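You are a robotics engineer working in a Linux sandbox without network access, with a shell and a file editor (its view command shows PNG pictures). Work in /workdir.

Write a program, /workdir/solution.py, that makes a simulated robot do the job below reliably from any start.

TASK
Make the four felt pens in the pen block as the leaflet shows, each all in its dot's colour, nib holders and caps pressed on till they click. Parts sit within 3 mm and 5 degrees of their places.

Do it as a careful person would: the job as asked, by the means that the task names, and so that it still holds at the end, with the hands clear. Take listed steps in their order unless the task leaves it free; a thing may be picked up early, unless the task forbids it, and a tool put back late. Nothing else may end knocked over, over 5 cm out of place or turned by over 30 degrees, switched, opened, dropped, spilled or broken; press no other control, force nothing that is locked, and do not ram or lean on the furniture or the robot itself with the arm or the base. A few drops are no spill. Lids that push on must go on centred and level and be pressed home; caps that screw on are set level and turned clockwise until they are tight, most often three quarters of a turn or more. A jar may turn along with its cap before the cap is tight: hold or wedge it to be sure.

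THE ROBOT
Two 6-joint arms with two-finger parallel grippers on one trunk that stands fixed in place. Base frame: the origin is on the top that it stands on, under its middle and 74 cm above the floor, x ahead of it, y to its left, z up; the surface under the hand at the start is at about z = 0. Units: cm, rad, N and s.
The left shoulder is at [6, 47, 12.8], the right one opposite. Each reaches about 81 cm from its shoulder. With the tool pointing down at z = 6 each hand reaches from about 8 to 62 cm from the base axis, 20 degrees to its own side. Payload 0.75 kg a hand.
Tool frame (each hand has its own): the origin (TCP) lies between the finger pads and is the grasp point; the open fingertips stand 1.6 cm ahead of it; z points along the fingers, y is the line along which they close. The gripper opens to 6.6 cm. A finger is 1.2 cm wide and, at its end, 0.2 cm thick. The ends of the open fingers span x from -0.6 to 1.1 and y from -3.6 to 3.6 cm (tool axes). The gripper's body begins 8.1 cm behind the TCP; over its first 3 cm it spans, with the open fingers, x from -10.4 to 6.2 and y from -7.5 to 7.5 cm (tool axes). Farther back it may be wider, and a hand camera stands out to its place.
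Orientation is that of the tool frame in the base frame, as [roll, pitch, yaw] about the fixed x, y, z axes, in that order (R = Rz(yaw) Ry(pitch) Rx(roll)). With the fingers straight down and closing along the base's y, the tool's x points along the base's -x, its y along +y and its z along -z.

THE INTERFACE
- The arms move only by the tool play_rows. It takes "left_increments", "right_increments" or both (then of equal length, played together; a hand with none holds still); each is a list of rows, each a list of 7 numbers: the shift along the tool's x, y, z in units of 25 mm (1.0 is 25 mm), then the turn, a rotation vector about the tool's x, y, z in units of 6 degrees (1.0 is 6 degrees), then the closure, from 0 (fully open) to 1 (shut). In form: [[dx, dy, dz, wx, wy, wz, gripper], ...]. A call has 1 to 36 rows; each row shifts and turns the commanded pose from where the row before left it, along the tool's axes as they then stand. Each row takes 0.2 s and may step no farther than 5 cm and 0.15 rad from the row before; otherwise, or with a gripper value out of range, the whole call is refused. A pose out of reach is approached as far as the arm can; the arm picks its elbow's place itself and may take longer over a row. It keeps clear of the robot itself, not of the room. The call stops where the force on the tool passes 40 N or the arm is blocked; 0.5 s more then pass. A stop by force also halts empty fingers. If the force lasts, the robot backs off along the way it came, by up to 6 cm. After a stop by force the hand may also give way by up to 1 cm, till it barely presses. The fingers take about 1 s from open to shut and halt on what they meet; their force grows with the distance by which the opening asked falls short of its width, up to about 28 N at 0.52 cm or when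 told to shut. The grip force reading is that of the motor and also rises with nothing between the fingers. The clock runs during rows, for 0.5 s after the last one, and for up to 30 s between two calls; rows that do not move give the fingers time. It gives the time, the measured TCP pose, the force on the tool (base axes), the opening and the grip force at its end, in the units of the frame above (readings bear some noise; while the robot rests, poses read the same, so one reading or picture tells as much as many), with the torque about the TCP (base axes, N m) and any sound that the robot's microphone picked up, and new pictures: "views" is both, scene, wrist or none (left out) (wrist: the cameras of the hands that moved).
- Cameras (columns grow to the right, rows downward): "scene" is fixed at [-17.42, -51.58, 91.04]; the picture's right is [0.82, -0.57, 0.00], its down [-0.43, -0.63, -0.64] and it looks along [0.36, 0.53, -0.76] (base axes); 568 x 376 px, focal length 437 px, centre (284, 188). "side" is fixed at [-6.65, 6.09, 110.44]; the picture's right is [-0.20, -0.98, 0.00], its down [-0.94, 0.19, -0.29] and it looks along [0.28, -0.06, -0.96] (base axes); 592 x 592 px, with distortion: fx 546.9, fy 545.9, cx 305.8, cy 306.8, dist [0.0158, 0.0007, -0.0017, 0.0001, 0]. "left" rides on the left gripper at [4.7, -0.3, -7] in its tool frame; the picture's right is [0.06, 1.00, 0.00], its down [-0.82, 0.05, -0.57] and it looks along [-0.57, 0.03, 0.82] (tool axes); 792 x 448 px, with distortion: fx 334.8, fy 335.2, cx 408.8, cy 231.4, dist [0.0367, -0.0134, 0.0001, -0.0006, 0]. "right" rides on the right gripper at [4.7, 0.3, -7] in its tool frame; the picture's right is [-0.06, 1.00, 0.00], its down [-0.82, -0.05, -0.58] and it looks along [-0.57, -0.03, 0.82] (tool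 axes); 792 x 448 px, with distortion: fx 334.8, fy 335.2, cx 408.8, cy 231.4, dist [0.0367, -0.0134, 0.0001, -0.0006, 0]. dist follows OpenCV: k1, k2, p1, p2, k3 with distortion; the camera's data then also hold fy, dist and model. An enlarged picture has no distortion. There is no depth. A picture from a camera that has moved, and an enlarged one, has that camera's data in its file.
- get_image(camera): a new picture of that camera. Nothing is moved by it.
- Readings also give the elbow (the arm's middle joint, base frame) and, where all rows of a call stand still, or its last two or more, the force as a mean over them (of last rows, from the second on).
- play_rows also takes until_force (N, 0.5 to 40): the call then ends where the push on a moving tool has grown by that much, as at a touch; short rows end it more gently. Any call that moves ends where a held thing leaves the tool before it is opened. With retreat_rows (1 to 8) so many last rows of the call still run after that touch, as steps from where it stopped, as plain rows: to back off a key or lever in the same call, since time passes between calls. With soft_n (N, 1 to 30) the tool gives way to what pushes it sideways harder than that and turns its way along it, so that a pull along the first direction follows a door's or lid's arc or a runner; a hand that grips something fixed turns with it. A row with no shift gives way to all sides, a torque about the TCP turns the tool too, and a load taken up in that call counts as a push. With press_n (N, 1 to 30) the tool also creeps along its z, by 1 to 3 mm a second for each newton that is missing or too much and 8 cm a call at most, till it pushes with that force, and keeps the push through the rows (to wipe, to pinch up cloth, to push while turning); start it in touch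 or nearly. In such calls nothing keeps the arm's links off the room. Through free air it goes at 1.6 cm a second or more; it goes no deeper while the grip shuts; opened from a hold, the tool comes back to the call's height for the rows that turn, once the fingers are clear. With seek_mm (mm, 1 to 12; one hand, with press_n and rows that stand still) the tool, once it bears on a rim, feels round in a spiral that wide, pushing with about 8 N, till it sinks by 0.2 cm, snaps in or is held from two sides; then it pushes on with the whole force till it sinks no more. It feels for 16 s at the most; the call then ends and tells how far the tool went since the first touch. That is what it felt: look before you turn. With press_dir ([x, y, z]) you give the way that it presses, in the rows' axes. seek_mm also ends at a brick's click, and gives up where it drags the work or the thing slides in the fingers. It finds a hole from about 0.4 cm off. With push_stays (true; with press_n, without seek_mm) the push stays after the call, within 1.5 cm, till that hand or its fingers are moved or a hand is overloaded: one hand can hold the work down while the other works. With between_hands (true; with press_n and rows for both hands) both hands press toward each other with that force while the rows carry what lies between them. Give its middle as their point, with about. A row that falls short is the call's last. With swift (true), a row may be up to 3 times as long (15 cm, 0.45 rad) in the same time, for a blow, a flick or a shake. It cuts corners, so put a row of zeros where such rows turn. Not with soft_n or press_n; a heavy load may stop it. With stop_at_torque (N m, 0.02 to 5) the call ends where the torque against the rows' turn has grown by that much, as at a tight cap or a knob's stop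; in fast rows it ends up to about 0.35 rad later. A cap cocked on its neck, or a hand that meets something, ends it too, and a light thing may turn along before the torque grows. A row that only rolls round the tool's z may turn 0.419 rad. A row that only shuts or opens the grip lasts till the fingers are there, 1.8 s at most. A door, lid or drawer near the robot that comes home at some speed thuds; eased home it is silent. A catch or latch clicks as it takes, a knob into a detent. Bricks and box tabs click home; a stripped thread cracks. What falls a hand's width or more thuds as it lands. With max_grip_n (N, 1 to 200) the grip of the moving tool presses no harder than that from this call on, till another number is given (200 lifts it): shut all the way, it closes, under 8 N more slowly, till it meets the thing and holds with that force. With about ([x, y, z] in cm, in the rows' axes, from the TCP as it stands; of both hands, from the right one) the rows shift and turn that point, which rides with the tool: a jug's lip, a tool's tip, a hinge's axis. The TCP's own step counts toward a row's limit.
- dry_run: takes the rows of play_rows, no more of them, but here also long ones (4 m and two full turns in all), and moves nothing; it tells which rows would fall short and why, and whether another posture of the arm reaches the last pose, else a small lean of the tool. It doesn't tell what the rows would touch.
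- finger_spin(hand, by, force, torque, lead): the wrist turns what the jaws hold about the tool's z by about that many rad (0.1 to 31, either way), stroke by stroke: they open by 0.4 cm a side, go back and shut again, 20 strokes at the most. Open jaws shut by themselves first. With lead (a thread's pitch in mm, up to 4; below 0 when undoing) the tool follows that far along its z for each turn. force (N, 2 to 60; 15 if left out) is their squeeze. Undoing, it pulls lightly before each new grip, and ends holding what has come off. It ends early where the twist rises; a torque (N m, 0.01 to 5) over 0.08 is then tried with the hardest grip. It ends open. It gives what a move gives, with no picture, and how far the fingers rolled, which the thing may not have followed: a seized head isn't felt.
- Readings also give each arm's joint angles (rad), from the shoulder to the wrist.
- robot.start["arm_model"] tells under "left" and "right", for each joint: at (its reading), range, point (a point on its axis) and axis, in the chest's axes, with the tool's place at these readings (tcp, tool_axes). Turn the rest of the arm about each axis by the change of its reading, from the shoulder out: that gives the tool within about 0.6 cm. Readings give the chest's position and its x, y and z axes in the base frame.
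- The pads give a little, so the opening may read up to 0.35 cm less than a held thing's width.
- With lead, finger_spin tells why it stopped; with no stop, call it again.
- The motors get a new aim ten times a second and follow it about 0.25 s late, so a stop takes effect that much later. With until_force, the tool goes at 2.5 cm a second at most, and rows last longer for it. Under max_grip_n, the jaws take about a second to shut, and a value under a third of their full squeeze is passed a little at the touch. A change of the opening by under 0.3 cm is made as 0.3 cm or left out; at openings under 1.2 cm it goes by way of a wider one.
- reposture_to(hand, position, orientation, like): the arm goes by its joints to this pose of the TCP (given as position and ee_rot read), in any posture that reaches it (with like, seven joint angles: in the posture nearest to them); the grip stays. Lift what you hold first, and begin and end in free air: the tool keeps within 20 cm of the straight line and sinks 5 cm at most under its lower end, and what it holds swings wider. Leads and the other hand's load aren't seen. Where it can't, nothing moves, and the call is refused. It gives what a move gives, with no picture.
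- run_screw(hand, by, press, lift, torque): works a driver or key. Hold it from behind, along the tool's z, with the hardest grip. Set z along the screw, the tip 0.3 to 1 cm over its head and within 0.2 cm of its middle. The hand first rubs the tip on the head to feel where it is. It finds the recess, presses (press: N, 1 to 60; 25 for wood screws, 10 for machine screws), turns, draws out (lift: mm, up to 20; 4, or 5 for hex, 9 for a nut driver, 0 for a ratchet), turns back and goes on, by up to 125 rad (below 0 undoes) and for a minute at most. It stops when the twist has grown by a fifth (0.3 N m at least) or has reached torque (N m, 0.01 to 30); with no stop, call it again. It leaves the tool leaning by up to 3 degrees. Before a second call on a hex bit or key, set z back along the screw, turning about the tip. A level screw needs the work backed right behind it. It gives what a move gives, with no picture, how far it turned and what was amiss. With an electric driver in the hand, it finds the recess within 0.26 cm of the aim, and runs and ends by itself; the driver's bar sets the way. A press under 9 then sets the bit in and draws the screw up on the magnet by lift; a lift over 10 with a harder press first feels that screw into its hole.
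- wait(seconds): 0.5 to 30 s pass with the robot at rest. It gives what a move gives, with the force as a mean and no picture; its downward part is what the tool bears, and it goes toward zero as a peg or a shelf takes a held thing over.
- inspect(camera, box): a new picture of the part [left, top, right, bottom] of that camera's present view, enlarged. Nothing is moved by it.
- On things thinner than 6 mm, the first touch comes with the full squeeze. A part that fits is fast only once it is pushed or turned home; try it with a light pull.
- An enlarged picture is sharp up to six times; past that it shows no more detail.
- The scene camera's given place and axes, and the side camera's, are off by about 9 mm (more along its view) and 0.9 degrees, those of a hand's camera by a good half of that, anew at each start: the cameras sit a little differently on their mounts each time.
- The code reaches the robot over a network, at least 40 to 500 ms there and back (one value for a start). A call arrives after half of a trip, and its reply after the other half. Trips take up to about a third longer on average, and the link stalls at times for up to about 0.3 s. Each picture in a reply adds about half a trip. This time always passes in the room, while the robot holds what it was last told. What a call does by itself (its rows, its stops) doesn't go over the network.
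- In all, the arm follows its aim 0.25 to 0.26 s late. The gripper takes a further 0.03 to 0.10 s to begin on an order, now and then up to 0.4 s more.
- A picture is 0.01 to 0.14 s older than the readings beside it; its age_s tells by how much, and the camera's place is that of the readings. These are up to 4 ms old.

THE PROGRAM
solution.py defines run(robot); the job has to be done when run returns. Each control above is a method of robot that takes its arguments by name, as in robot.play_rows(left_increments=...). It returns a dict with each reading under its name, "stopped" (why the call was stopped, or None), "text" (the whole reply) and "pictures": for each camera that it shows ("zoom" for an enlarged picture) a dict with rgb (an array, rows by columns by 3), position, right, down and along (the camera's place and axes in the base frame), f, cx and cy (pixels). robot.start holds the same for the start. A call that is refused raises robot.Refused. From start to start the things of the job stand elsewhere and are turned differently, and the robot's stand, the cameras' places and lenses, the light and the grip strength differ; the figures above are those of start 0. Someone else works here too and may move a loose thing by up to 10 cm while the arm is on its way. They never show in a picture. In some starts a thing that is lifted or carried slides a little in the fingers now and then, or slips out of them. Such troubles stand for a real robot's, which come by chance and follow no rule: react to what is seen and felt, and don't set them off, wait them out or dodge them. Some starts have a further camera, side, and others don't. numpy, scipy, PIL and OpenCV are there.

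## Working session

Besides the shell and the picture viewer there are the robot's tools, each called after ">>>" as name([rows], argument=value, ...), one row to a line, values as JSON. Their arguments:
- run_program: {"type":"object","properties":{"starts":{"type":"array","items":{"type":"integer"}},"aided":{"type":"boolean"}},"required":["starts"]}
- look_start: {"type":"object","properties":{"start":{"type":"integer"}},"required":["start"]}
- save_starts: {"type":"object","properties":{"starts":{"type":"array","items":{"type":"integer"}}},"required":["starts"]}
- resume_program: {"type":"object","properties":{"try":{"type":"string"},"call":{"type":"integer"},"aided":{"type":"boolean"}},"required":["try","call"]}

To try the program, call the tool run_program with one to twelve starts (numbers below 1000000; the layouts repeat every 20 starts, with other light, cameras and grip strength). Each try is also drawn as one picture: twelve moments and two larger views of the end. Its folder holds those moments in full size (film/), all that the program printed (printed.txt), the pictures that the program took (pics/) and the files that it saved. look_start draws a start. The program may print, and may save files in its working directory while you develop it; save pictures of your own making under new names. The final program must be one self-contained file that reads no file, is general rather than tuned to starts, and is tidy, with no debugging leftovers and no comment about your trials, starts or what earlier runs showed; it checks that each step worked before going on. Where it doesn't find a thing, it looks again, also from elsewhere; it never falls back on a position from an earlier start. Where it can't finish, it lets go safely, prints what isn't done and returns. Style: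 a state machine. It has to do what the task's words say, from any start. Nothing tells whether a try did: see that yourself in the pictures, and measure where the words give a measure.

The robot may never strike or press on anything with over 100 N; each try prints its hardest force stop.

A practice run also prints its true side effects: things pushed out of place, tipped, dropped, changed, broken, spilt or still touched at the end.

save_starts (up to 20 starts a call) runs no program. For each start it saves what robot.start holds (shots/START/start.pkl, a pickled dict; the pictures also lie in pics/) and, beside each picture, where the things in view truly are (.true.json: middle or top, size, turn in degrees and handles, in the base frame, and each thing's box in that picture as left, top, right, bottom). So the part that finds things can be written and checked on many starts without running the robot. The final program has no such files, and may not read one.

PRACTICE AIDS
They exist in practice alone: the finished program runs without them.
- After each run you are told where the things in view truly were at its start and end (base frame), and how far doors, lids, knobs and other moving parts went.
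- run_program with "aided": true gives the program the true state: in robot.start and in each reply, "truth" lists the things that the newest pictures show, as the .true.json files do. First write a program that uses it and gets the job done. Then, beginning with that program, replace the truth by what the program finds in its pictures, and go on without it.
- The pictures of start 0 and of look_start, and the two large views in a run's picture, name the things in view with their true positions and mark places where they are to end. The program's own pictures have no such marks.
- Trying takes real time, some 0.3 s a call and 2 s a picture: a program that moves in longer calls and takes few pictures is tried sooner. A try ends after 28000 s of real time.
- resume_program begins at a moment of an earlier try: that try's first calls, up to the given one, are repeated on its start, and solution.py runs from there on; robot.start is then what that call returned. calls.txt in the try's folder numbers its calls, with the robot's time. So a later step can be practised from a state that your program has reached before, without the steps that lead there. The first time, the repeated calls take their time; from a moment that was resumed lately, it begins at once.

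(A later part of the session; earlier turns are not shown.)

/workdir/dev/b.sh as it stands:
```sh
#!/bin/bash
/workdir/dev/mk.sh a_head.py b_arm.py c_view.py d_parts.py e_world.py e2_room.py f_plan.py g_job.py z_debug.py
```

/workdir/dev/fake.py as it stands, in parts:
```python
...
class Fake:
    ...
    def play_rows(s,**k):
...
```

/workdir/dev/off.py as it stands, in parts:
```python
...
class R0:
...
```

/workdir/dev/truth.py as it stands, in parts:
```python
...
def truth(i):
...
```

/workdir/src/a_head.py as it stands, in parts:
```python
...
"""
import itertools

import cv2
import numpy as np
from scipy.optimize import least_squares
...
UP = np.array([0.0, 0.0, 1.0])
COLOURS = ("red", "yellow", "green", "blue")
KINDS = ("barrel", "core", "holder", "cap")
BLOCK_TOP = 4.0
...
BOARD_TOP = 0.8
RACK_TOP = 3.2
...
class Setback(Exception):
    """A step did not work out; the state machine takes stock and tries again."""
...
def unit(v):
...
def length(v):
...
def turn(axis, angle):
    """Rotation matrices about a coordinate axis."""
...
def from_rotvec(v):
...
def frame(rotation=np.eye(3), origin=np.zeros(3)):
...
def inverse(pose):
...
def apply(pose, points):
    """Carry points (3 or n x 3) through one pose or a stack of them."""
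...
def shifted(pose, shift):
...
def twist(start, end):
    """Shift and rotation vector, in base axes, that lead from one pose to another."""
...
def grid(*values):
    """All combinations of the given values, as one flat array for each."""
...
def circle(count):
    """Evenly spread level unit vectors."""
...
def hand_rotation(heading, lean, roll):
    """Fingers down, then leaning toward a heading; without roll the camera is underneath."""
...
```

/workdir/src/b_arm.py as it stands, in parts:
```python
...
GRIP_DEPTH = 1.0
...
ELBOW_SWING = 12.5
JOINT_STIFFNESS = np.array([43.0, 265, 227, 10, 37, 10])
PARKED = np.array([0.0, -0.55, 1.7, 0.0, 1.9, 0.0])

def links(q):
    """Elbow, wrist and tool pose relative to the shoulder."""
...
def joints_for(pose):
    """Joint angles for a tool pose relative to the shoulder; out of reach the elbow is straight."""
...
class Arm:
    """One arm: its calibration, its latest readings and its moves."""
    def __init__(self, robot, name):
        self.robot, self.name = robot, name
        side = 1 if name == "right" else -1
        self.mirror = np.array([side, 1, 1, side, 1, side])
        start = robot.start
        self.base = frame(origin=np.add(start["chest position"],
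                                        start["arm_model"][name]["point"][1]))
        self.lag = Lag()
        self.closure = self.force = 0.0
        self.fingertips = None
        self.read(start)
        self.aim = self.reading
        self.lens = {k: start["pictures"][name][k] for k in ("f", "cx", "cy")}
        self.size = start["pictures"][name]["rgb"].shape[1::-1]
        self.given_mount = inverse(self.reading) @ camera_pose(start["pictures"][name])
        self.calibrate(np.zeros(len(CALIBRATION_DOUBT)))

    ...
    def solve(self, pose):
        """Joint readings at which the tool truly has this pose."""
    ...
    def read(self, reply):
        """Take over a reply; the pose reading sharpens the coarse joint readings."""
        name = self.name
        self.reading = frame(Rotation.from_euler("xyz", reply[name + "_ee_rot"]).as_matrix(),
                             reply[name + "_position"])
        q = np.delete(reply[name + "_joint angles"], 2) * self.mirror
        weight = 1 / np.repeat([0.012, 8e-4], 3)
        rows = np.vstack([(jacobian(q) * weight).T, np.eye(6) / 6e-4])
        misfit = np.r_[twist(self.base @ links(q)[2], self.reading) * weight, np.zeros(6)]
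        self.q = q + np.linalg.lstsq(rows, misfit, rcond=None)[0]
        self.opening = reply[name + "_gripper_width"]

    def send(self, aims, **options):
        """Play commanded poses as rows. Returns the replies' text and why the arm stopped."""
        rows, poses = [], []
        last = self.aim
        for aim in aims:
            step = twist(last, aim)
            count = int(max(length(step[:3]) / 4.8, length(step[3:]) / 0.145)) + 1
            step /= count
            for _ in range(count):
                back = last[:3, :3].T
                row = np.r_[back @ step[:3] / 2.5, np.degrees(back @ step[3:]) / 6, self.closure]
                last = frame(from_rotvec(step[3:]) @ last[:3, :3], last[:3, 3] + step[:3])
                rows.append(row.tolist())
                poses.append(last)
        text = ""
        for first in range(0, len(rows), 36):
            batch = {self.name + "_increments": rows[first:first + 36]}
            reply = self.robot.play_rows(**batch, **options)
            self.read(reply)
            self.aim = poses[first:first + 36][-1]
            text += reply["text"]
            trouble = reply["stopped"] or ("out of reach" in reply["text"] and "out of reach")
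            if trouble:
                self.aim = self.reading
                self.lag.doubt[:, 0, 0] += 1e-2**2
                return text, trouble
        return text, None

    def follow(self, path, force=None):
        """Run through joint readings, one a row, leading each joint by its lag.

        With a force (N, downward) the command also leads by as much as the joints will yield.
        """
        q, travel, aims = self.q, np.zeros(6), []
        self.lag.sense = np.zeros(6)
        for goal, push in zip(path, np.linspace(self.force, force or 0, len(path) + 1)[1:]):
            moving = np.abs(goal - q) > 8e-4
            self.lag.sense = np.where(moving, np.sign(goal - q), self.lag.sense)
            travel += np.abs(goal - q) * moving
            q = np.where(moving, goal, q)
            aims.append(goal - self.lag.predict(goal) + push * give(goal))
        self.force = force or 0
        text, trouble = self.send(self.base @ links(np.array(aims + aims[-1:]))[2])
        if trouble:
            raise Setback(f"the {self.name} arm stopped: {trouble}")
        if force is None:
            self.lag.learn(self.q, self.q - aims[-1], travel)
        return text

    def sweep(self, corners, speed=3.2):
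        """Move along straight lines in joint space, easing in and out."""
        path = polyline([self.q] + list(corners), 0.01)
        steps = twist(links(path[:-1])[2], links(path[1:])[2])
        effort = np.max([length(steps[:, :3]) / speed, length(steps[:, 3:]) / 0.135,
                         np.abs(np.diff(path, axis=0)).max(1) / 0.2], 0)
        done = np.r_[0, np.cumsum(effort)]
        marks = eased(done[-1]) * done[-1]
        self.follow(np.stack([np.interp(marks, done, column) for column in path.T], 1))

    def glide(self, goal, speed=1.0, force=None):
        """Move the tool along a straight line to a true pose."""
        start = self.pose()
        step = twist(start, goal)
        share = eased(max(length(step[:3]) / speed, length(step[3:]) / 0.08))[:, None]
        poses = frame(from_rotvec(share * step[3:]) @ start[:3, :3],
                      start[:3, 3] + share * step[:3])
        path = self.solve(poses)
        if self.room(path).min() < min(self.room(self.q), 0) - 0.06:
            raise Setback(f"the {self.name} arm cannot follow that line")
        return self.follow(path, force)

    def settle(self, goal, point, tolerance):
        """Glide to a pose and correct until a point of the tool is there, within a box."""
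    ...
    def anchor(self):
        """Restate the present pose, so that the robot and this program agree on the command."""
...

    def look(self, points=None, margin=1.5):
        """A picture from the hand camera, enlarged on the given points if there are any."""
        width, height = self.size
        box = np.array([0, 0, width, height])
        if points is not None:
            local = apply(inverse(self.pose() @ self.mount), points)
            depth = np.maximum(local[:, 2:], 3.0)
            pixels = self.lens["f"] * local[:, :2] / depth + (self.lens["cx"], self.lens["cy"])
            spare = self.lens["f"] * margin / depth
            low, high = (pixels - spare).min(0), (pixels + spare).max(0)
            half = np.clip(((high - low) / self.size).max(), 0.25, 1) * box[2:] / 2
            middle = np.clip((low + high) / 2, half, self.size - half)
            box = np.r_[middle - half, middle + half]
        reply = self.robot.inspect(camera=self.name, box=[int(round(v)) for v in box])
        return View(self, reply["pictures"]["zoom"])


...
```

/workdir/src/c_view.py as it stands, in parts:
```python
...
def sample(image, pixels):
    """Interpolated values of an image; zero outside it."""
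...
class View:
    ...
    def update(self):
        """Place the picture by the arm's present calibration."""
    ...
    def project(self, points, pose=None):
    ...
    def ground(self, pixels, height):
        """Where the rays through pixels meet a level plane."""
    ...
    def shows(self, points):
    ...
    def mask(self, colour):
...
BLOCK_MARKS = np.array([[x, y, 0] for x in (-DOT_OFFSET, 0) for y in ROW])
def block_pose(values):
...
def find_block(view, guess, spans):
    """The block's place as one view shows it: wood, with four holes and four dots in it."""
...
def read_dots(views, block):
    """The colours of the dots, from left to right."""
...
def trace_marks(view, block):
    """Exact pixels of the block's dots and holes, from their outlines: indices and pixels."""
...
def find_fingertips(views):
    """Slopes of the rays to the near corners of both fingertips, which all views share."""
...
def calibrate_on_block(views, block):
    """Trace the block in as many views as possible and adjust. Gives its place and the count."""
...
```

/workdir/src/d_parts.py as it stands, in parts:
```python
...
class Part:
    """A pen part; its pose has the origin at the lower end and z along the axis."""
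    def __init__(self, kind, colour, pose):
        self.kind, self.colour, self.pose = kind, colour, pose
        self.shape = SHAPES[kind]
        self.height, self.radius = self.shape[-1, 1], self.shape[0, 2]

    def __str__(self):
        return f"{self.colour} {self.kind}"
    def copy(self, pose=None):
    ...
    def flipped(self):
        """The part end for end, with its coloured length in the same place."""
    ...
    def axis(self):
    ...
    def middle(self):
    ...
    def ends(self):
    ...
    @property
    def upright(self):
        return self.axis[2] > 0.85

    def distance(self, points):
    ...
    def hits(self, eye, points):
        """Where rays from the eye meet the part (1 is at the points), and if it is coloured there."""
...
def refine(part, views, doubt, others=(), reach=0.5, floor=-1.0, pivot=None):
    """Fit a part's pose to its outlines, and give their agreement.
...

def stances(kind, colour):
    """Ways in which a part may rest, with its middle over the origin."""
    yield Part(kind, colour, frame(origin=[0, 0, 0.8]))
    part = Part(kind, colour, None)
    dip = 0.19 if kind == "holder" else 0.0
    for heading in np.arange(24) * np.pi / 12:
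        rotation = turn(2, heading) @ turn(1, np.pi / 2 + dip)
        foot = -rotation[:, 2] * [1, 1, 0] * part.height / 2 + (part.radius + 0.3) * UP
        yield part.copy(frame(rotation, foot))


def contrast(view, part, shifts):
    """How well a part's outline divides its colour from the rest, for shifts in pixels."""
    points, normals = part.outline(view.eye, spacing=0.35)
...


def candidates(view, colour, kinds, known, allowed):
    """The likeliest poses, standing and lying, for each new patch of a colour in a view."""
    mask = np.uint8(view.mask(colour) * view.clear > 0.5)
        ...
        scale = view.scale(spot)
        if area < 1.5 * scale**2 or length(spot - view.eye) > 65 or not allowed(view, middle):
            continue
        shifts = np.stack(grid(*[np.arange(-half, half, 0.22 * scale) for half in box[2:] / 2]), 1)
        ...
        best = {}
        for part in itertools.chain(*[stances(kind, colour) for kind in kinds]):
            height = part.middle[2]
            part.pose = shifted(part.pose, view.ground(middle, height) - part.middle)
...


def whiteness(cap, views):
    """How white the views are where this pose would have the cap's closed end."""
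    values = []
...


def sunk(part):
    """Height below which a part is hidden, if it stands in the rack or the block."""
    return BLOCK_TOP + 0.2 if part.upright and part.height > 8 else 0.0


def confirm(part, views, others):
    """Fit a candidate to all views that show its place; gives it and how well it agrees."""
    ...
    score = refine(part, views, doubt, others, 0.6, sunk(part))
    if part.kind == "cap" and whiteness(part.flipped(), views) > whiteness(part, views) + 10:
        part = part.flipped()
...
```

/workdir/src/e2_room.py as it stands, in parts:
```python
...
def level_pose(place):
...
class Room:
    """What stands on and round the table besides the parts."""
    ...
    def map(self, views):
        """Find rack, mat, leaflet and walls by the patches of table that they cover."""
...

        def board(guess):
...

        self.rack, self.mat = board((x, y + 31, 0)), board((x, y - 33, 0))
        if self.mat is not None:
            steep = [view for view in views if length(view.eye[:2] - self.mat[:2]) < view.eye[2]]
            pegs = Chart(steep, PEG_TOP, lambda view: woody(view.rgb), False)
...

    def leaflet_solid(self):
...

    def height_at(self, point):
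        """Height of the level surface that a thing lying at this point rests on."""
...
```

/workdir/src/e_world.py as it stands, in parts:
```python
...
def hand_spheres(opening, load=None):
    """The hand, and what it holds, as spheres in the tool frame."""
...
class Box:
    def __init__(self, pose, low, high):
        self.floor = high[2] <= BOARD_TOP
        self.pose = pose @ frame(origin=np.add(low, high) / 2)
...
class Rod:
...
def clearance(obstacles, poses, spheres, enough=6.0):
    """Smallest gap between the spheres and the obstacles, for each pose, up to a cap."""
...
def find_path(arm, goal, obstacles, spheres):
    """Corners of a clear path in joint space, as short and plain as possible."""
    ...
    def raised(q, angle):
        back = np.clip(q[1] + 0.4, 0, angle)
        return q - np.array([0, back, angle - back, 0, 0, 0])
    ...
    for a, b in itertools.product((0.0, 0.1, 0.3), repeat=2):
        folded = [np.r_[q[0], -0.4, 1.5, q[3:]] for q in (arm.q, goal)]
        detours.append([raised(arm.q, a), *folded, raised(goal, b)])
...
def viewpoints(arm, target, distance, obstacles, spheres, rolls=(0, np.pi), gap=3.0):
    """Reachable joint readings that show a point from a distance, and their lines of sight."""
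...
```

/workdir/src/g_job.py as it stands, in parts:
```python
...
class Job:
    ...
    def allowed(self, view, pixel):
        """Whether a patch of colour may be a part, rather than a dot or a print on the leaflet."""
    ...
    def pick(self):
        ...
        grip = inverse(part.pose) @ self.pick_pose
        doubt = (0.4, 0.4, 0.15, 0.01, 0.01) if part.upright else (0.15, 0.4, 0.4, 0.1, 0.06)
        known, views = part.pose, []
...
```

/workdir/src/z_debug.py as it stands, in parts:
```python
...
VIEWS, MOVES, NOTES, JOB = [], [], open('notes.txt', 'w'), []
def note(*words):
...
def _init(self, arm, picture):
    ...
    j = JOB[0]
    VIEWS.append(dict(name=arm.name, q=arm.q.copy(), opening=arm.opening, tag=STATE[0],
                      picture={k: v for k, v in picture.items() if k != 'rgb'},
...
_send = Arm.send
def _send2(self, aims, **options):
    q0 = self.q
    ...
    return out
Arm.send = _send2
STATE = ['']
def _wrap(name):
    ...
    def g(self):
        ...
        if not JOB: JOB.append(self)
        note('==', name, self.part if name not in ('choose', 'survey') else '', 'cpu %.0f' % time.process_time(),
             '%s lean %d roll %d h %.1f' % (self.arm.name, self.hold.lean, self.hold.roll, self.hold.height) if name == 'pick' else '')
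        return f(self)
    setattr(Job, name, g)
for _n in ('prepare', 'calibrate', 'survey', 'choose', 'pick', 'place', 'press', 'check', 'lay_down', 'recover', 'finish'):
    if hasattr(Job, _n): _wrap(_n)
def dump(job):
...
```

```bash
cd /workdir; cp -r src /workdir/dev/src_v1; python3 - <<'E'
p='src/d_parts.py';s=open(p).read()
a=s.index('def stances(');b=s.index('def contrast(')
s=s[:a]+'''def stances(kind, colour, floor, headings=24):
    """Ways in which a part may rest on a floor, with its middle over the origin."""
    part = Part(kind, colour, None)
    yield part.copy(frame(origin=UP * (BOARD_TOP if part.long else floor)))
    dip = 0.19 if kind == "holder" else 0.0
    for heading in np.arange(headings) * 2 * np.pi / headings:
        rotation = turn(2, heading) @ turn(1, np.pi / 2 + dip)
        foot = -rotation[:, 2] * [1, 1, 0] * part.height / 2
        yield part.copy(frame(rotation, foot + (floor + part.radius + 1.5 * dip) * UP))


'''+s[b:]
s=s.replace('''        self.height, self.radius = self.shape[-1, 1], self.shape[0, 2]
''','''        self.height, self.radius = self.shape[-1, 1], self.shape[0, 2]
        self.key, self.long = (kind, colour), self.height > 8
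''')
s=s.replace('''    def upright(self):
        return self.axis[2] > 0.85
''','''    def standing(self):
        return abs(self.axis[2]) > 0.85
''')
s=s.replace("part.upright and part.height > 8","part.standing and part.long").replace(".upright",".standing")
s=s.replace('''def candidates(view, colour, kinds, known, allowed):
    """The likeliest poses, standing and lying, for each new patch of a colour in a view."""''','''def candidates(view, colour, kinds, known, floors):
    """The likeliest poses, standing and lying, for each new patch of a colour in a view.

    floors(view, pixel) gives the heights of the surfaces that a part seen there may rest on.
    """''')
s=s.replace('''        if area < 1.5 * scale**2 or length(spot - view.eye) > 65 or not allowed(view, middle):
''','''        if area < 1.5 * scale**2 or length(spot - view.eye) > 65:
''')
s=s.replace('''        for part in itertools.chain(*[stances(kind, colour) for kind in kinds]):
''','''        for part in itertools.chain(*[stances(kind, colour, floor)
                                      for kind in kinds for floor in floors(view, middle)]):
''')
a=s.index('def whiteness(');b=s.index('def sunk(')
s=s[:a]+'''def wrong_way_round(cap, views):
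    """Whether a cap's white end is at the other end than its pose has it."""
    def whiteness(part):
        values = []
        for view in views:
            toward = view.eye - part.middle
            spot = part.at(3.95) + 0.7 * unit(toward - (toward @ part.axis) * part.axis)
            if view.shows(spot):
                pixel = view.project(spot)
                values.append(sample(view.rgb, pixel).min()
                              * (1 - sample(view.mask(cap.colour), pixel)))
        return np.mean(values or [0])

    if cap.standing:
        upright = cap if cap.axis[2] > 0 else cap.flipped()
        return (whiteness(upright) > 25) != (upright is cap)
    return whiteness(cap.flipped()) > whiteness(cap) + 10


'''+s[b:]
s=s.replace('''    if part.kind == "cap" and whiteness(part.flipped(), views) > whiteness(part, views) + 10:''','''    if part.kind == "cap" and wrong_way_round(part, views):''')
open(p,'w').write(s)

p='src/b_arm.py';s=open(p).read()
s=s.replace("JOINT_STIFFNESS = np.array([43.0, 265, 227, 10, 37, 10])","JOINT_STIFFNESS = np.array([150.0, 310, 500, 60, 150, 10])")
s=s.replace('''        self.closure = self.force = 0.0
''','''        self.closure = self.force = 0.0
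        self.clicks = 0
''')
s=s.replace('''        self.opening = reply[name + "_gripper_width"]
''','''        self.opening = reply[name + "_gripper_width"]
        self.load = reply[name + "_wrist_force"][2]
        self.listen(reply)

    def listen(self, reply):
        self.clicks += bool(re.search(r"heard.*(snap|click)", reply.get("text", "")))
''')
s=s.replace('''        """Play commanded poses as rows. Returns the replies' text and why the arm stopped."""''','''        """Play commanded poses as rows."""''')
s=s.replace("def send(self, aims, **options):","def send(self, aims):")
a=s.index('        text = ""\n');b=s.index('    def follow(')
s=s[:a]+'''        for first in range(0, len(rows), 36):
            reply = self.robot.play_rows(**{self.name + "_increments": rows[first:first + 36]})
            self.read(reply)
            self.aim = poses[first:first + 36][-1]
            if reply["stopped"] or "out of reach" in reply["text"]:
                self.aim, self.force = self.reading, 0.0
                self.lag.doubt[:, 0, 0] += 1e-2**2
                raise Setback(f"the {self.name} arm stopped: {reply['stopped'] or 'out of reach'}")

'''+s[b:]
s=s.replace('''        text, trouble = self.send(self.base @ links(np.array(aims + aims[-1:]))[2])
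        if trouble:
            raise Setback(f"the {self.name} arm stopped: {trouble}")
''','''        self.send(self.base @ links(np.array(aims + aims[-1:]))[2])
''').replace("        return text\n\n    def sweep","\n    def sweep").replace("        return self.follow(path, force)","        self.follow(path, force)")
s=s.replace('''        reply = self.robot.inspect(camera=self.name, box=[int(round(v)) for v in box])
''','''        reply = self.robot.inspect(camera=self.name, box=[int(round(v)) for v in box])
        self.listen(reply)
''')
s=s.replace('''    def look(self, points=None''','''    def pixels(self, poses, points):
        """Where the hand camera would see points from tool poses, and at what depth."""
        local = apply(inverse(poses @ self.mount), points)
        depth = np.maximum(local[..., 2:], 1.0)
        return self.lens["f"] * local[..., :2] / depth + (self.lens["cx"], self.lens["cy"]), depth

    def look(self, points=None''')
s=s.replace('''            local = apply(inverse(self.pose() @ self.mount), points)
            depth = np.maximum(local[:, 2:], 3.0)
            pixels = self.lens["f"] * local[:, :2] / depth + (self.lens["cx"], self.lens["cy"])
''','''            pixels, depth = self.pixels(self.pose(), points)
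''')
open(p,'w').write(s)
p='src/a_head.py';s=open(p).read()
s=s.replace("import itertools\n","import itertools\nimport re\nfrom collections import Counter\n")
open(p,'w').write(s)

p='src/e2_room.py';s=open(p).read()
s=s.replace('''        self.rack, self.mat = board((x, y + 31, 0)), board((x, y - 33, 0))
        if self.mat is not None:
''','''        self.rack, self.mat = board((x, y + 31, 0)), board((x, y - 33, 0))
        if self.mat is not None:
''')
a=s.index('    def height_at(')
s=s[:a]+'''    def floors(self, view, pixel):
        """Heights on which a part seen at a pixel may rest; none on a dot or the leaflet."""
        dots = apply(block_pose(self.block), BLOCK_MARKS[:4])
        sight = np.linspace(view.eye, view.ground(pixel, 2.0), 30)
        if (length(dots - view.ground(pixel, BLOCK_TOP)).min() < 0.7 or self.leaflet is not None
                and self.leaflet_solid().distance(sight).min() < 0):
            return []
        for place, top, half in ((self.block[[0, 1, 3]], BLOCK_TOP, (3.9, 10.3)),
                                 (self.rack, RACK_TOP, (6.6, 10.6)), (self.mat, BOARD_TOP, (7, 11))):
            if place is not None:
                spot = apply(inverse(level_pose(place)), view.ground(pixel, top + 1))
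                if (np.abs(spot[:2]) < half).all():
                    return [top] if top == BOARD_TOP else [top, 0.0]
        return [0.0]


'''
open(p,'w').write(s)
E
cat > src/f_plan.py <<'E'
# ---------------------------------------------------------------- grasps

GRIP_HEIGHTS = {"barrel": (7.0, 6.0, 5.0), "core": (8.9, 8.0), "holder": (1.15, 0.85, 1.5),
                "cap": (2.3, 1.6, 3.0, 1.0)}
SPARE_OPENING = 1.0


class Hold:
    """A way of holding a part: the tool's pose in the part's frame, and how bad a choice it is.

    The fingers close along the part's y, at a height on it, and lean away from its axis.
    """

    def __init__(self, arm, height, lean, roll, depth, cost):
        rotation = hand_rotation(0.0, np.radians(lean), roll)
        self.pose = frame(rotation, height * UP - depth * rotation[:, 2])
        self.arm, self.height, self.lean, self.roll, self.cost = arm, height, lean, roll, cost
        self.style = arm.name, lean, roll


def holds(arm, part, leans):
    depths = (GRIP_DEPTH,) if part.standing else (GRIP_DEPTH, 1.25, 1.5)[part.radius < 1:][:2]
    for (rank, height), lean, roll, depth in itertools.product(
            enumerate(GRIP_HEIGHTS[part.kind]), leans, (0, np.pi), depths):
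        if lean % 180 or not roll:
            yield Hold(arm, height, lean, roll, depth, 0.3 * rank + 4 * (depth - depths[0]))


def fitting_holds(arm, part):
    """Holds for putting a part in its pen: the camera should see its lower end, from high up."""
    for hold in holds(arm, part, (0, 15, 25, 35, 45, 55, 65, 78)):
        row = arm.pixels(hold.pose, np.zeros(3))[0][1]
        steepness = unit(apply(hold.pose, arm.mount[:3, 3]))[2]
        hold.cost += (hold.lean / 50) ** 2 + 2.5 * (1 - steepness)
        if part.long:
            hold.cost += 3.0 * (steepness > 0.972) + 1.0 * (row > 215)
        if 20 < row < 400:
            yield hold


def tool_poses(part, choices, obstacles, rise):
    """The best tool pose for each of one arm's holds on a part, and its cost (infinite if none).

    The hand has to be able to back off along its fingers, and to rise by so much.
    """
    arm = choices[0].arm
    headings = np.radians(np.arange(0, 360, 10) if part.standing else [0, -8, 8])
    below = part.pose[2, :2]
    headings += 0 if part.standing else np.arctan2(-below[1], -below[0])
    poses = part.pose @ frame(turn(2, headings)) @ np.array([hold.pose for hold in choices])[:, None]
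    way = np.array([poses, shifted(poses, -5 * poses[..., :3, 2]), shifted(poses, rise * UP)])
    q = arm.solve(way)
    room = arm.room(q).min(0)
    cost = np.where((room > 0.03) & (np.ptp(q, axis=0).max(-1) < 0.8) & (poses[..., 2, 2] < 0),
                    0.15 / (np.abs(room) + 0.1) + 0.5 * np.abs(np.sin(q[0, ..., 3])), np.inf)
    cost += 3 * np.abs(headings - headings[0]) * (not part.standing)
    good = np.isfinite(cost)
    if good.any():
        spheres = hand_spheres(2 * part.radius + SPARE_OPENING)
        floors = [solid for solid in obstacles if getattr(solid, "floor", False)]
        others = [solid for solid in obstacles if solid not in floors]
        good[good] = clearance(floors, poses[good], spheres, 1.0) > -0.05
        gap = np.min([clearance(others, pose[good], spheres, 2.0) for pose in way], 0)
        cost[~good] = np.inf
        cost[good] += np.where(gap > -0.3, 0.25 / (np.maximum(gap, 0) + 0.1)
                               - 12 * np.minimum(gap, 0), np.inf)
    return poses[np.arange(len(choices)), cost.argmin(1)], cost.min(1)


E
cat > src/g_cell.py <<'E'
# ---------------------------------------------------------------- the work cell

# Where to look from: arm, place relative to the block, distance and line of sight.
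STATIONS = [("left", (0, 31), 34, (0.4, 0.2, -1)), ("left", (0, 31), 34, (-0.1, -0.3, -1)),
            ("left", (14, 12), 34, (0.5, -0.1, -1)), ("left", (-4, 4), 32, (0.1, -0.4, -1)),
            ("right", (14, -12), 36, (0.4, 0.1, -1)), ("right", (-8, -20), 36, (0, 0, -1)),
            ("right", (0, -34), 32, (0.3, 0.2, -1)), ("right", (0, -42), 36, (-0.1, 0, -1)),
            ("right", (18, -38), 36, (0.4, 0, -1)),
            ("right", (8, -55), 36, (0.2, -0.3, -1)), ("right", (22, -50), 36, (0.5, -0.2, -1)),
            ("right", (-12, -5), 34, (0, 0.3, -1)), ("right", (8, 0), 30, (0, 0.3, -1)),
            ("right", (22, -25), 34, (0.3, 0.3, -1)), ("right", (-8, -45), 34, (-0.3, 0, -1)),
            ("left", (0, 35), 30, (0.5, -0.3, -1)), ("left", (-12, 10), 34, (0, -0.3, -1)),
            ("left", (0, 22), 32, (0.1, -0.5, -1)), ("left", (15, 35), 36, (0.3, 0, -1)),
            ("left", (-14, 22), 34, (-0.2, -0.2, -1)), ("left", (24, 22), 36, (0.4, -0.2, -1))]
FIRST_STATIONS = 9

# Heights over the barrel's foot: of each part's lower end when it is home, of the rim that
# this end has to pass, and of the top of what is there before it.
SEAT = {"barrel": 0.0, "core": 0.35, "holder": 8.1, "cap": 9.68}
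RIM = {"barrel": 3.0, "core": 8.9, "holder": 8.9, "cap": 10.9}
TOP = {"barrel": 3.0, "core": 8.9, "holder": 10.15, "cap": 12.58}


class Cell:
    """The arms and all that is known of the table: moving about, looking and planning."""

    def __init__(self, robot):
        self.arms = {name: Arm(robot, name) for name in ("left", "right")}
        self.room = Room(self.arms.values())
        self.dots = COLOURS
        self.views = []
        self.loose, self.seated = {}, {}
        self.failures = Counter()
        self.part = self.hold = self.in_hand = None

    def parts(self):
        return list(self.loose.values()) + list(self.seated.values())

    def missing(self):
        return [key for key in itertools.product(KINDS, COLOURS)
                if key not in self.loose and key not in self.seated]

    def pen(self, colour):
        """Where the foot of a colour's barrel belongs."""
        hole = apply(block_pose(self.room.block), BLOCK_MARKS[4 + self.dots.index(colour)])
        return hole - RIM["barrel"] * UP

    def seat(self, part):
        return part.copy(frame(origin=self.pen(part.colour) + SEAT[part.kind] * UP))

    def held(self, pose=None):
        """The part in the fingers, at the present tool pose or at another."""
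        return self.part.copy((self.hold.arm.pose() if pose is None else pose) @ self.in_hand)

    def obstacles(self, arm, around=None):
        """What an arm has to keep off, except a part that it works on and the pen under that."""
        other, = (other for other in self.arms.values() if other is not arm)
        hand = other.pose(PARKED)
        parts = [part for part in self.parts() if around is None or part.key != around.key
                 and (part.colour != around.colour or length((part.middle - around.middle)[:2]) > 1)]
        return self.room.obstacles() + [Rod(hand[:3, 3], -hand[:3, 2], 25, 12)] + parts

    def spheres(self, arm):
        if self.in_hand is None or arm is not self.hold.arm:
            return hand_spheres(arm.opening)
        load = self.part.spheres()
        return hand_spheres(arm.opening, np.c_[apply(self.in_hand, load[:, :3]), load[:, 3]])

    def travel(self, arm, goal):
        """Take an arm to joint readings along a clear path, the other arm waiting at its side."""
        for other in self.arms.values():
            if other is not arm and goal is not PARKED and np.abs(other.q - PARKED).max() > 0.1:
                self.travel(other, PARKED)
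        path = find_path(arm, goal, self.obstacles(arm), self.spheres(arm))
        if path is None:
            raise Setback(f"the {arm.name} arm has no clear path")
        arm.sweep(path)

    def look_at(self, arm, target, distance, sight):
        """A picture of a place, along a line of sight as near to the given one as can be."""
        q, lines = viewpoints(arm, np.array(target, float), distance, self.obstacles(arm),
                              self.spheres(arm))
        if not len(q):
            return None
        cost = (np.arccos(np.clip(lines @ unit(np.array(sight, float)), -1, 1))
                + 0.06 * np.abs(q - arm.q).sum(1) + 0.08 * np.abs(q[:, 3]))
        self.travel(arm, q[np.argmin(cost)])
        self.views.append(arm.look())
        return self.views[-1]

    def visit(self, station, aside):
        name, place, distance, sight = station
        target = np.r_[self.room.block[:2] + place, 2] + aside
        self.look_at(self.arms[name], target, distance, np.add(sight, aside / 12))

    def search(self, views):
        """Look for the missing parts in some views, and check each find against all views."""
        for view, colour in itertools.product(views, COLOURS):
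            kinds = [kind for kind in KINDS if (kind, colour) in self.missing()]
            guesses = list(candidates(view, colour, kinds, self.parts(), self.room.floors))
            found = [confirm(part, self.views, self.parts()) for part in guesses]
            for part, score in sorted(found, key=lambda pair: -pair[1]):
                apart = all(other.distance(part.middle) > 0.3 for other in self.parts())
                if score > 0.57 and apart and part.key in self.missing():
                    self.loose[part.key] = part

    def options(self, part, choices, rise=4.0):
        """Those of some holds that work on a part where it is: cost and tool pose for each."""
        found = {}
        for arm in self.arms.values():
            own = [hold for hold in choices if hold.arm is arm]
            if own:
                poses, costs = tool_poses(part, own, self.obstacles(arm, part), rise)
                found.update({hold: (cost, pose) for hold, cost, pose in zip(own, costs, poses)
                              if np.isfinite(cost)})
        return found

    def seat_options(self, part, choices):
        return self.options(self.seat(part), choices, TOP[part.kind] - SEAT[part.kind] + 1.5)

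    def best_hold(self, part, *ends):
        """The cheapest hold that is among the options at all ends of a way: cost and hold."""
        costs = [(hold.cost + 2 * self.failures[part.key, hold.style]
                  + sum(end[hold][0] for end in ends), hold)
                 for hold in ends[0] if all(hold in end for end in ends)]
        return min(costs, key=lambda pair: pair[0], default=(np.inf, None))

    def direct_way(self, part):
        """Cheapest way to carry a part straight to its seat: cost, hold and tool pose."""
        picks = self.options(part, [hold for arm in self.arms.values()
                                    for hold in fitting_holds(arm, part)])
        cost, hold = self.best_hold(part, picks, self.seat_options(part, picks))
        return cost, hold, hold and picks[hold][1]

    def free_spots(self, part):
        """Places on the bare table where a part could wait, well apart from each other."""
        x, y = grid(np.arange(12, 46, 2.0), self.room.block[1] + np.arange(-32, 32, 2.0))
        spots = np.c_[x, y, 0 * x + 1.5]
        solids = self.obstacles(self.arms["left"], part)
        gap = np.min([solid.distance(spots) + 5 * getattr(solid, "table", False)
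                      - getattr(solid, "floor", False) for solid in solids], 0)
        gap = np.where(self.room.chart.at(spots) > 0, gap, 0) - part.height / 2
        merit = np.minimum(gap, 4) - 0.1 * length(spots[:, :2] - self.room.block[:2])
        for _ in range(8):
            best = np.argmax(np.where(gap > 0.8, merit, -np.inf))
            if gap[best] > 0.8:
                yield spots[best] * [1, 1, 0]
            gap[length(spots - spots[best]) < 8] = 0

    def detour(self, part, picks):
        """Cheapest way to lay a part down so that it can go to its seat: cost, hold and place."""
        rests = list(stances(part.kind, part.colour, 0.0, 12))[part.long:]
        seats = self.seat_options(part, [hold for arm in self.arms.values()
                                         for hold in fitting_holds(arm, rests[-1])])
        best = np.inf, None, None
        for spot in self.free_spots(part):
            for rest in rests:
                rest = rest.copy(shifted(rest.pose, spot))
                cost, hold = self.best_hold(part, picks, self.options(rest, picks))
                if cost < best[0]:
                    cost += self.best_hold(part, self.options(rest, seats), seats)[0]
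                    best = min(best, (cost, hold, rest), key=lambda way: way[0])
            if best[0] < 6 + self.best_hold(part, picks)[0]:
                break
        return best


E
cat > src/h_job.py <<'E'
# ---------------------------------------------------------------- the job

PRESSED = ("holder", "cap")
PATIENCE = 8


class Job(Cell):
    """The state machine. Each state is a method that returns the next one."""

    def __init__(self, robot):
        super().__init__(robot)
        self.pick_pose = self.place_pose = self.rest = self.target = None
        self.setbacks = Counter()
        self.surveys = self.inspections = 0
        self.clicked = set()

    def run(self):
        state = self.prepare
        while state:
            try:
                state = state()
            except Setback as setback:
                note("SETBACK", setback)
                print(f"Setback: {setback}.")
                key = self.part and self.part.key
                self.setbacks[key] += 1
                self.failures[key, self.hold and self.hold.style] += 1
                state = self.recover if self.setbacks.total() < 5 * PATIENCE else None
        self.finish()

    # ---- getting to know the table

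    def prepare(self):
        """Raise both arms and find the block."""
        for arm in self.arms.values():
            arm.sweep([np.r_[arm.q[0], FOLDED, arm.q[3:]], PARKED])
            arm.anchor()
        for name, y in (("left", -2), ("right", -8), ("left", 8), ("right", -18)):
            view = self.look_at(self.arms[name], [30, y, 4], 37, [0.4, 0, -1])
            self.room.block = view and find_block(view, (30, -5, 0), (14, 26, 0.3))
            if self.room.block is not None:
                return self.calibrate
        raise Setback("the pen block is not to be seen")

    def calibrate(self):
        """Look at the block from many sides to learn where hands and cameras truly are."""
        views = []
        for arm in self.arms.values():
            target = apply(block_pose(self.room.block), [-1.2, 0, 0])
            q, lines = viewpoints(arm, target, 26, self.obstacles(arm), self.spheres(arm),
                                  np.arange(8) * np.pi / 4, 4.0)
            q = q[(lines[:, 2] < -0.7) & (np.abs(q[:, 3]) < 1.8)]
            chosen = [q[np.argmin(np.abs(q[:, 3:] - [0, 1.2, 0]).sum(1))]]
            while len(chosen) < 8:
                apart = length((q[:, None] - np.array(chosen)) * [2, 1.5, 1.5, 1, 1, 0.5]).min(1)
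                chosen.append(q[np.argmax(apart)])
            own = []
            while chosen:
                self.travel(arm, chosen.pop(np.argmin([np.abs(c - arm.q).max() for c in chosen])))
                own.append(arm.look())
            arm.fingertips = find_fingertips(own)
            views += own
        for _ in range(3):
            self.room.block, count = calibrate_on_block(views, self.room.block)
        if count < 11:
            raise Setback("the arms could not be calibrated")
        self.views += views
        for view in self.views:
            view.update()
        self.dots = read_dots(views, self.room.block)
        return self.survey

    def survey(self):
        """Look over the table, from other places each time, until all parts are found."""
        aside = np.zeros(3) if not self.surveys else 3 * turn(2, 2.4 * self.surveys)[:, 0]
        self.surveys += 1
        for station in STATIONS[:FIRST_STATIONS]:
            self.visit(station, aside)
        self.room.map(self.views)
        self.loose = {}
        self.search_pens()
        self.search(self.views[::-1])
        for station in STATIONS[FIRST_STATIONS:]:
            if self.missing():
                self.visit(station, aside)
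                self.search(self.views[-1:])
        note("found", self.missing(), self.room.rack, self.room.mat, self.room.leaflet, self.room.walls)
        return self.choose

    def search_pens(self):
        """Find parts that were left on their pens without being known to be home."""
        for colour in COLOURS:
            for kind in [kind for kind in KINDS if (kind, colour) not in self.seated][:1]:
                seat = self.seat(Part(kind, colour, None))
                part, score = confirm(seat.copy(shifted(seat.pose, 0.3 * UP)), self.views, self.parts())
                if score > 0.57 and length((part.middle - seat.middle)[:2]) < 0.6:
                    self.loose[part.key] = part

    # ---- taking a part

    def due(self):
        """The parts of the leaflet's present step, for the pen farthest from their arm first."""
        for kind in KINDS:
            colours = [colour for colour in self.dots if (kind, colour) not in self.seated
                       and all(self.setbacks[any_kind, colour] < PATIENCE for any_kind in KINDS)]
            if colours:
                return [(kind, colour) for colour in (colours if kind in PRESSED else colours[::-1])]
        return []

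    def choose(self):
        """Take a part that can go straight to its pen, else one that can be laid down better."""
        self.part = self.hold = self.rest = None
        self.views = []
        due = self.due()
        if not due:
            return self.inspect
        ways = []
        for part in [self.loose[key] for key in due if key in self.loose]:
            ways.append((*self.direct_way(part), part, None))
            if ways[-1][0] < 7:
                break
        else:
            for *_, part, _ in list(ways):
                picks = self.options(part, [hold for arm in self.arms.values()
                                            for hold in holds(arm, part, range(0, 181, 15))])
                cost, hold, rest = self.detour(part, picks)
                ways.append((cost + 2, hold, hold and picks[hold][1], part, rest))
        cost, *way = min(ways, key=lambda way: way[0], default=(np.inf,))
        note("ways", [round(float(w[0]), 1) for w in ways])
        if not np.isfinite(cost):
            self.part = Part(*due[0], None)
            self.setbacks[due[0]] += 1
            raise Setback(f"the {self.part} is {'out of reach' if ways else 'not to be seen'}")
        self.hold, self.pick_pose, self.part, self.rest = way
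        return self.pick

    def pick(self):
        """Measure the part from two distances, grip it and lift it."""
        arm, part, grip = self.hold.arm, self.part, self.hold.pose
        known = self.pick_pose @ inverse(grip)
        doubt = (0.4, 0.4, 0.15, 0.01, 0.01) if part.standing else (0.15, 0.4, 0.4, 0.1, 0.06)
        arm.grip(2 * part.radius + SPARE_OPENING)
        self.travel(arm, arm.solve(self.pick_pose @ frame(origin=-6 * UP)))
        for closer in (False, True):
            if closer:
                arm.glide(part.pose @ grip @ frame(origin=-2.5 * UP))
            self.views.append(arm.look(part.ends))
            part.pose = known
            score = refine(part, self.views, doubt, self.parts(), 0.6, sunk(part))
            note("pick", score, part.middle - part.copy(known).middle, part.axis)
            if score < 0.42 or part.kind == "cap" and wrong_way_round(part, self.views):
                raise Setback(f"the {part} is not where it was")
        self.views = []
        arm.settle(part.pose @ grip, GRIP_DEPTH * UP, 0.12)
        self.in_hand = frame(inverse(grip)[:3, :3], apply(inverse(arm.pose()), part.at(0)) * [1, 0, 1])
        arm.grip(0.0)
        arm.send([arm.aim] * 2)
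        note("grip", arm.opening, self.in_hand[:3, 3] - inverse(grip)[:3, 3])
        if not self.holding():
            raise Setback(f"the {part} is not in the fingers")
        del self.loose[part.key]
        if length((part.middle - self.seat(part).middle)[:2]) < 0.6 and part.standing:
            self.place_pose, self.target = arm.pose(), self.held().at(0)
            self.target[2] = self.pen(part.colour)[2]
            return self.press
        arm.glide(shifted(arm.pose(), 4.0 * unit(part.axis * part.axis[2] * part.standing + 0.01 * UP)),
                  force=0)
        return self.lay_down if self.rest else self.align

    def holding(self):
        return (self.in_hand is not None and self.hold.arm.closure == 1
                and abs(self.hold.arm.opening + 0.17 - 2 * self.part.radius) < 0.55)

    def measure_held(self, view):
        """Find how the part sits in the fingers, searching wider if it has slid."""
        if not self.holding():
            raise Setback(f"the {self.part} has left the fingers")

        def fit(slide, tilt):
            pivot = frame(origin=self.hold.height * UP)
            held = self.held(view.tool)
            held.pose = held.pose @ pivot @ frame(turn(1, tilt), slide * UP) @ inverse(pivot)
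            score = refine(held, [view], (0.1, 0.03, 0.3, 0.008, 0.08), pivot=self.hold.height)
            in_hand = inverse(view.tool) @ held.pose
            crooked = abs(in_hand[1, 2]) > 0.07 or abs(in_hand[1, 3]) > 0.5
            return score * (not crooked) - 0.05 * bool(slide or tilt), in_hand

        fits = [fit(0, 0)]
        if fits[0][0] < 0.6:
            fits += [fit(*start) for start in itertools.product((0, -0.7, 0.7, -1.4),
                                                                (0, -0.12, 0.12, -0.3, 0.3))]
        score, in_hand = max(fits, key=lambda pair: pair[0])
        change = twist(frame(), inverse(self.in_hand) @ in_hand)
        note("held", score, len(fits), change)
        if score < 0.3:
            raise Setback(f"the {self.part} cannot be made out in the fingers")
        self.in_hand = in_hand
        self.hold.pose = inverse(in_hand)
        return max(length(change[:3]), self.part.height * length(change[3:]))

    def lay_down(self):
        """Set the part on a free spot, turned so that it can be taken up in a better way."""
        arm = self.hold.arm
        self.measure_held(arm.look(self.held().ends))
        options = self.options(self.rest, [self.hold]) if self.rest else {}
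        if not options:
            _, _, self.rest = self.detour(self.part, {self.hold: (0, None)})
            if self.rest is None:
                raise Setback(f"there is no place for the {self.part}")
            options = self.options(self.rest, [self.hold])
        pose = options[self.hold][1]
        self.travel(arm, arm.solve(shifted(pose, 4 * UP)))
        arm.glide(shifted(pose, 0.6 * UP))
        arm.glide(shifted(pose, -0.25 * UP), 0.3, force=0)
        self.loose[self.part.key] = self.rest.copy(self.held().pose)
        self.let_go()
        return self.choose

    def let_go(self):
        arm = self.hold.arm
        arm.grip(2 * self.part.radius + SPARE_OPENING)
        self.in_hand = None
        arm.glide(arm.pose() @ frame(origin=-5 * UP), force=0)

    # ---- fitting it

    def over(self, height):
        """Tool pose that holds the part upright over the target, its lower end at a height."""
        planned = (self.place_pose @ self.in_hand)[:3, :3]
        upright = from_rotvec(np.cross(planned[:, 2], UP)) @ planned
        return frame(upright, self.target + height * UP) @ inverse(self.in_hand)

    def lookouts(self):
        """Two tool poses beside the pen from which the camera sees its top past the held part."""
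        arm, kind = self.hold.arm, self.part.kind
        hover = self.over(TOP[kind] + 1.5)
        offsets = np.vstack([radius * circle(16) for radius in (2.0, 3.0, 4.5, 6.0, 8.0)])
        poses = shifted(hover, offsets)
        heights = (3.0,) if kind == "barrel" else (TOP[kind] - 0.5, TOP[kind] - 2.5)
        marks = np.vstack([self.target + 1.2 * circle(8) + height * UP for height in heights])
        rows = arm.pixels(poses, marks)[0][..., 1]
        seen = (rows > 15) & (rows < 185)
        others = [part for part in self.seated.values() if part.colour != self.part.colour]
        for index, pose in enumerate(poses):
            for part in others + [self.held(pose)]:
                seen[index] &= part.hits(apply(pose, arm.mount[:3, 3]), marks)[0] > 1
        merit = seen.mean(1) - 0.04 * length(offsets) - 5 * (arm.room(arm.solve(poses)) < 0)
        obstacles, spheres = self.obstacles(arm), self.spheres(arm)
        needed = min(0.8, clearance(obstacles, hover[None], spheres)[0] - 0.1)
        for share in (0.25, 0.5, 0.75, 1.0):
            merit -= 2 * (clearance(obstacles, shifted(hover, share * offsets), spheres, 1.0) < needed)
        first = np.argmax(merit)
        second = np.argmax(merit + 0.1 * np.minimum(length(offsets - offsets[first]), 4))
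        note("lookouts", offsets[first][:2], merit[first], offsets[second][:2], merit[second])
        return poses[second], poses[first]

    def measure_hole(self, views):
        """Where the barrel's foot belongs, from the dots and holes near it."""
        block, foot = block_pose(self.room.block), self.pen(self.part.colour)
        information, pull, count = np.eye(3) / 0.3**2, np.zeros(3), 0
        for view in views:
            for index, pixel in zip(*trace_marks(view, block)):
                mark, ray = apply(block, BLOCK_MARKS[index]), unit(view.ray(pixel))
                weight = (np.eye(3) - np.outer(ray, ray)) / (0.02 + 0.005 * length(mark - foot)) ** 2
                information, pull, count = information + weight, pull + weight @ (view.eye - mark), count + 1
        note("hole", count, np.linalg.solve(information, pull))
        if count < 2:
            raise Setback("the block's holes are not where they were")
        return foot + np.linalg.solve(information, pull)

    def measure_pen(self, views):
        """Where the foot of an upright pen would be whose top is where the views show it."""
        top = self.seated["holder" if self.part.kind == "cap" else "barrel", self.part.colour].copy()
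        others = [part for part in self.parts() if part.key != top.key]
        pivot = RIM[self.part.kind] - SEAT[top.kind]
        score = refine(top, views, (0.3, 0.3, 0.15, 0.015, 0.015), others, 0.6, BLOCK_TOP + 0.2, pivot)
        note("pen", score, top.at(pivot) - RIM[self.part.kind] * UP - self.pen(top.colour), top.axis)
        if score < 0.35:
            raise Setback(f"the {top} is not where it was")
        return top.at(pivot) - RIM[self.part.kind] * UP

    def align(self):
        """Carry the part to its pen and measure both from the posture in which they will meet."""
        arm, kind = self.hold.arm, self.part.kind
        options = self.seat_options(self.part, [self.hold])
        if not options:
            return self.lay_down
        self.place_pose, self.target = options[self.hold][1], self.pen(self.part.colour)
        views = []
        for pose in self.lookouts():
            if views:
                arm.glide(self.over(TOP[kind] + 1.5))
                arm.glide(pose)
            else:
                self.travel(arm, arm.solve(pose))
            marks = self.target + np.array([[0, 0, TOP[kind]], [0, 0, TOP[kind] - 3]])
            views.append(arm.look(np.vstack([self.held().ends, marks]), 2.0))
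            if self.measure_held(views[-1]) > 0.9:
                return self.align
        self.target = self.measure_hole(views) if kind == "barrel" else self.measure_pen(views)
        arm.glide(self.over(TOP[kind] + 1.5))
        return self.insert

    def tip(self):
        """The held part's lower end, relative to the target."""
        return self.held().at(0) - self.target

    def insert(self):
        """Lower the part past the rim, trying round about if it lands on it."""
        arm, kind = self.hold.arm, self.part.kind
        arm.settle(self.over(TOP[kind] + 0.5), self.in_hand[:3, 3], (0.12, 0.12, 0.3))
        self.measure_held(arm.look(self.held().ends))
        for offset in np.vstack([np.zeros((2, 3)), 0.14 * circle(5)]):
            arm.settle(shifted(self.over(RIM[kind] + 0.4), offset), self.in_hand[:3, 3], (0.07, 0.07, 0.25))
            above = self.tip() - RIM[kind] * UP
            arm.glide(shifted(self.over(RIM[kind] - 0.8), offset), 0.3, force=0)
            note("poke", above, self.tip() - RIM[kind] * UP, arm.load)
            if self.tip()[2] < RIM[kind] - 0.38:
                return self.press
            arm.look(self.held().ends)
        raise Setback(f"the {self.part} does not go in")

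    def press(self):
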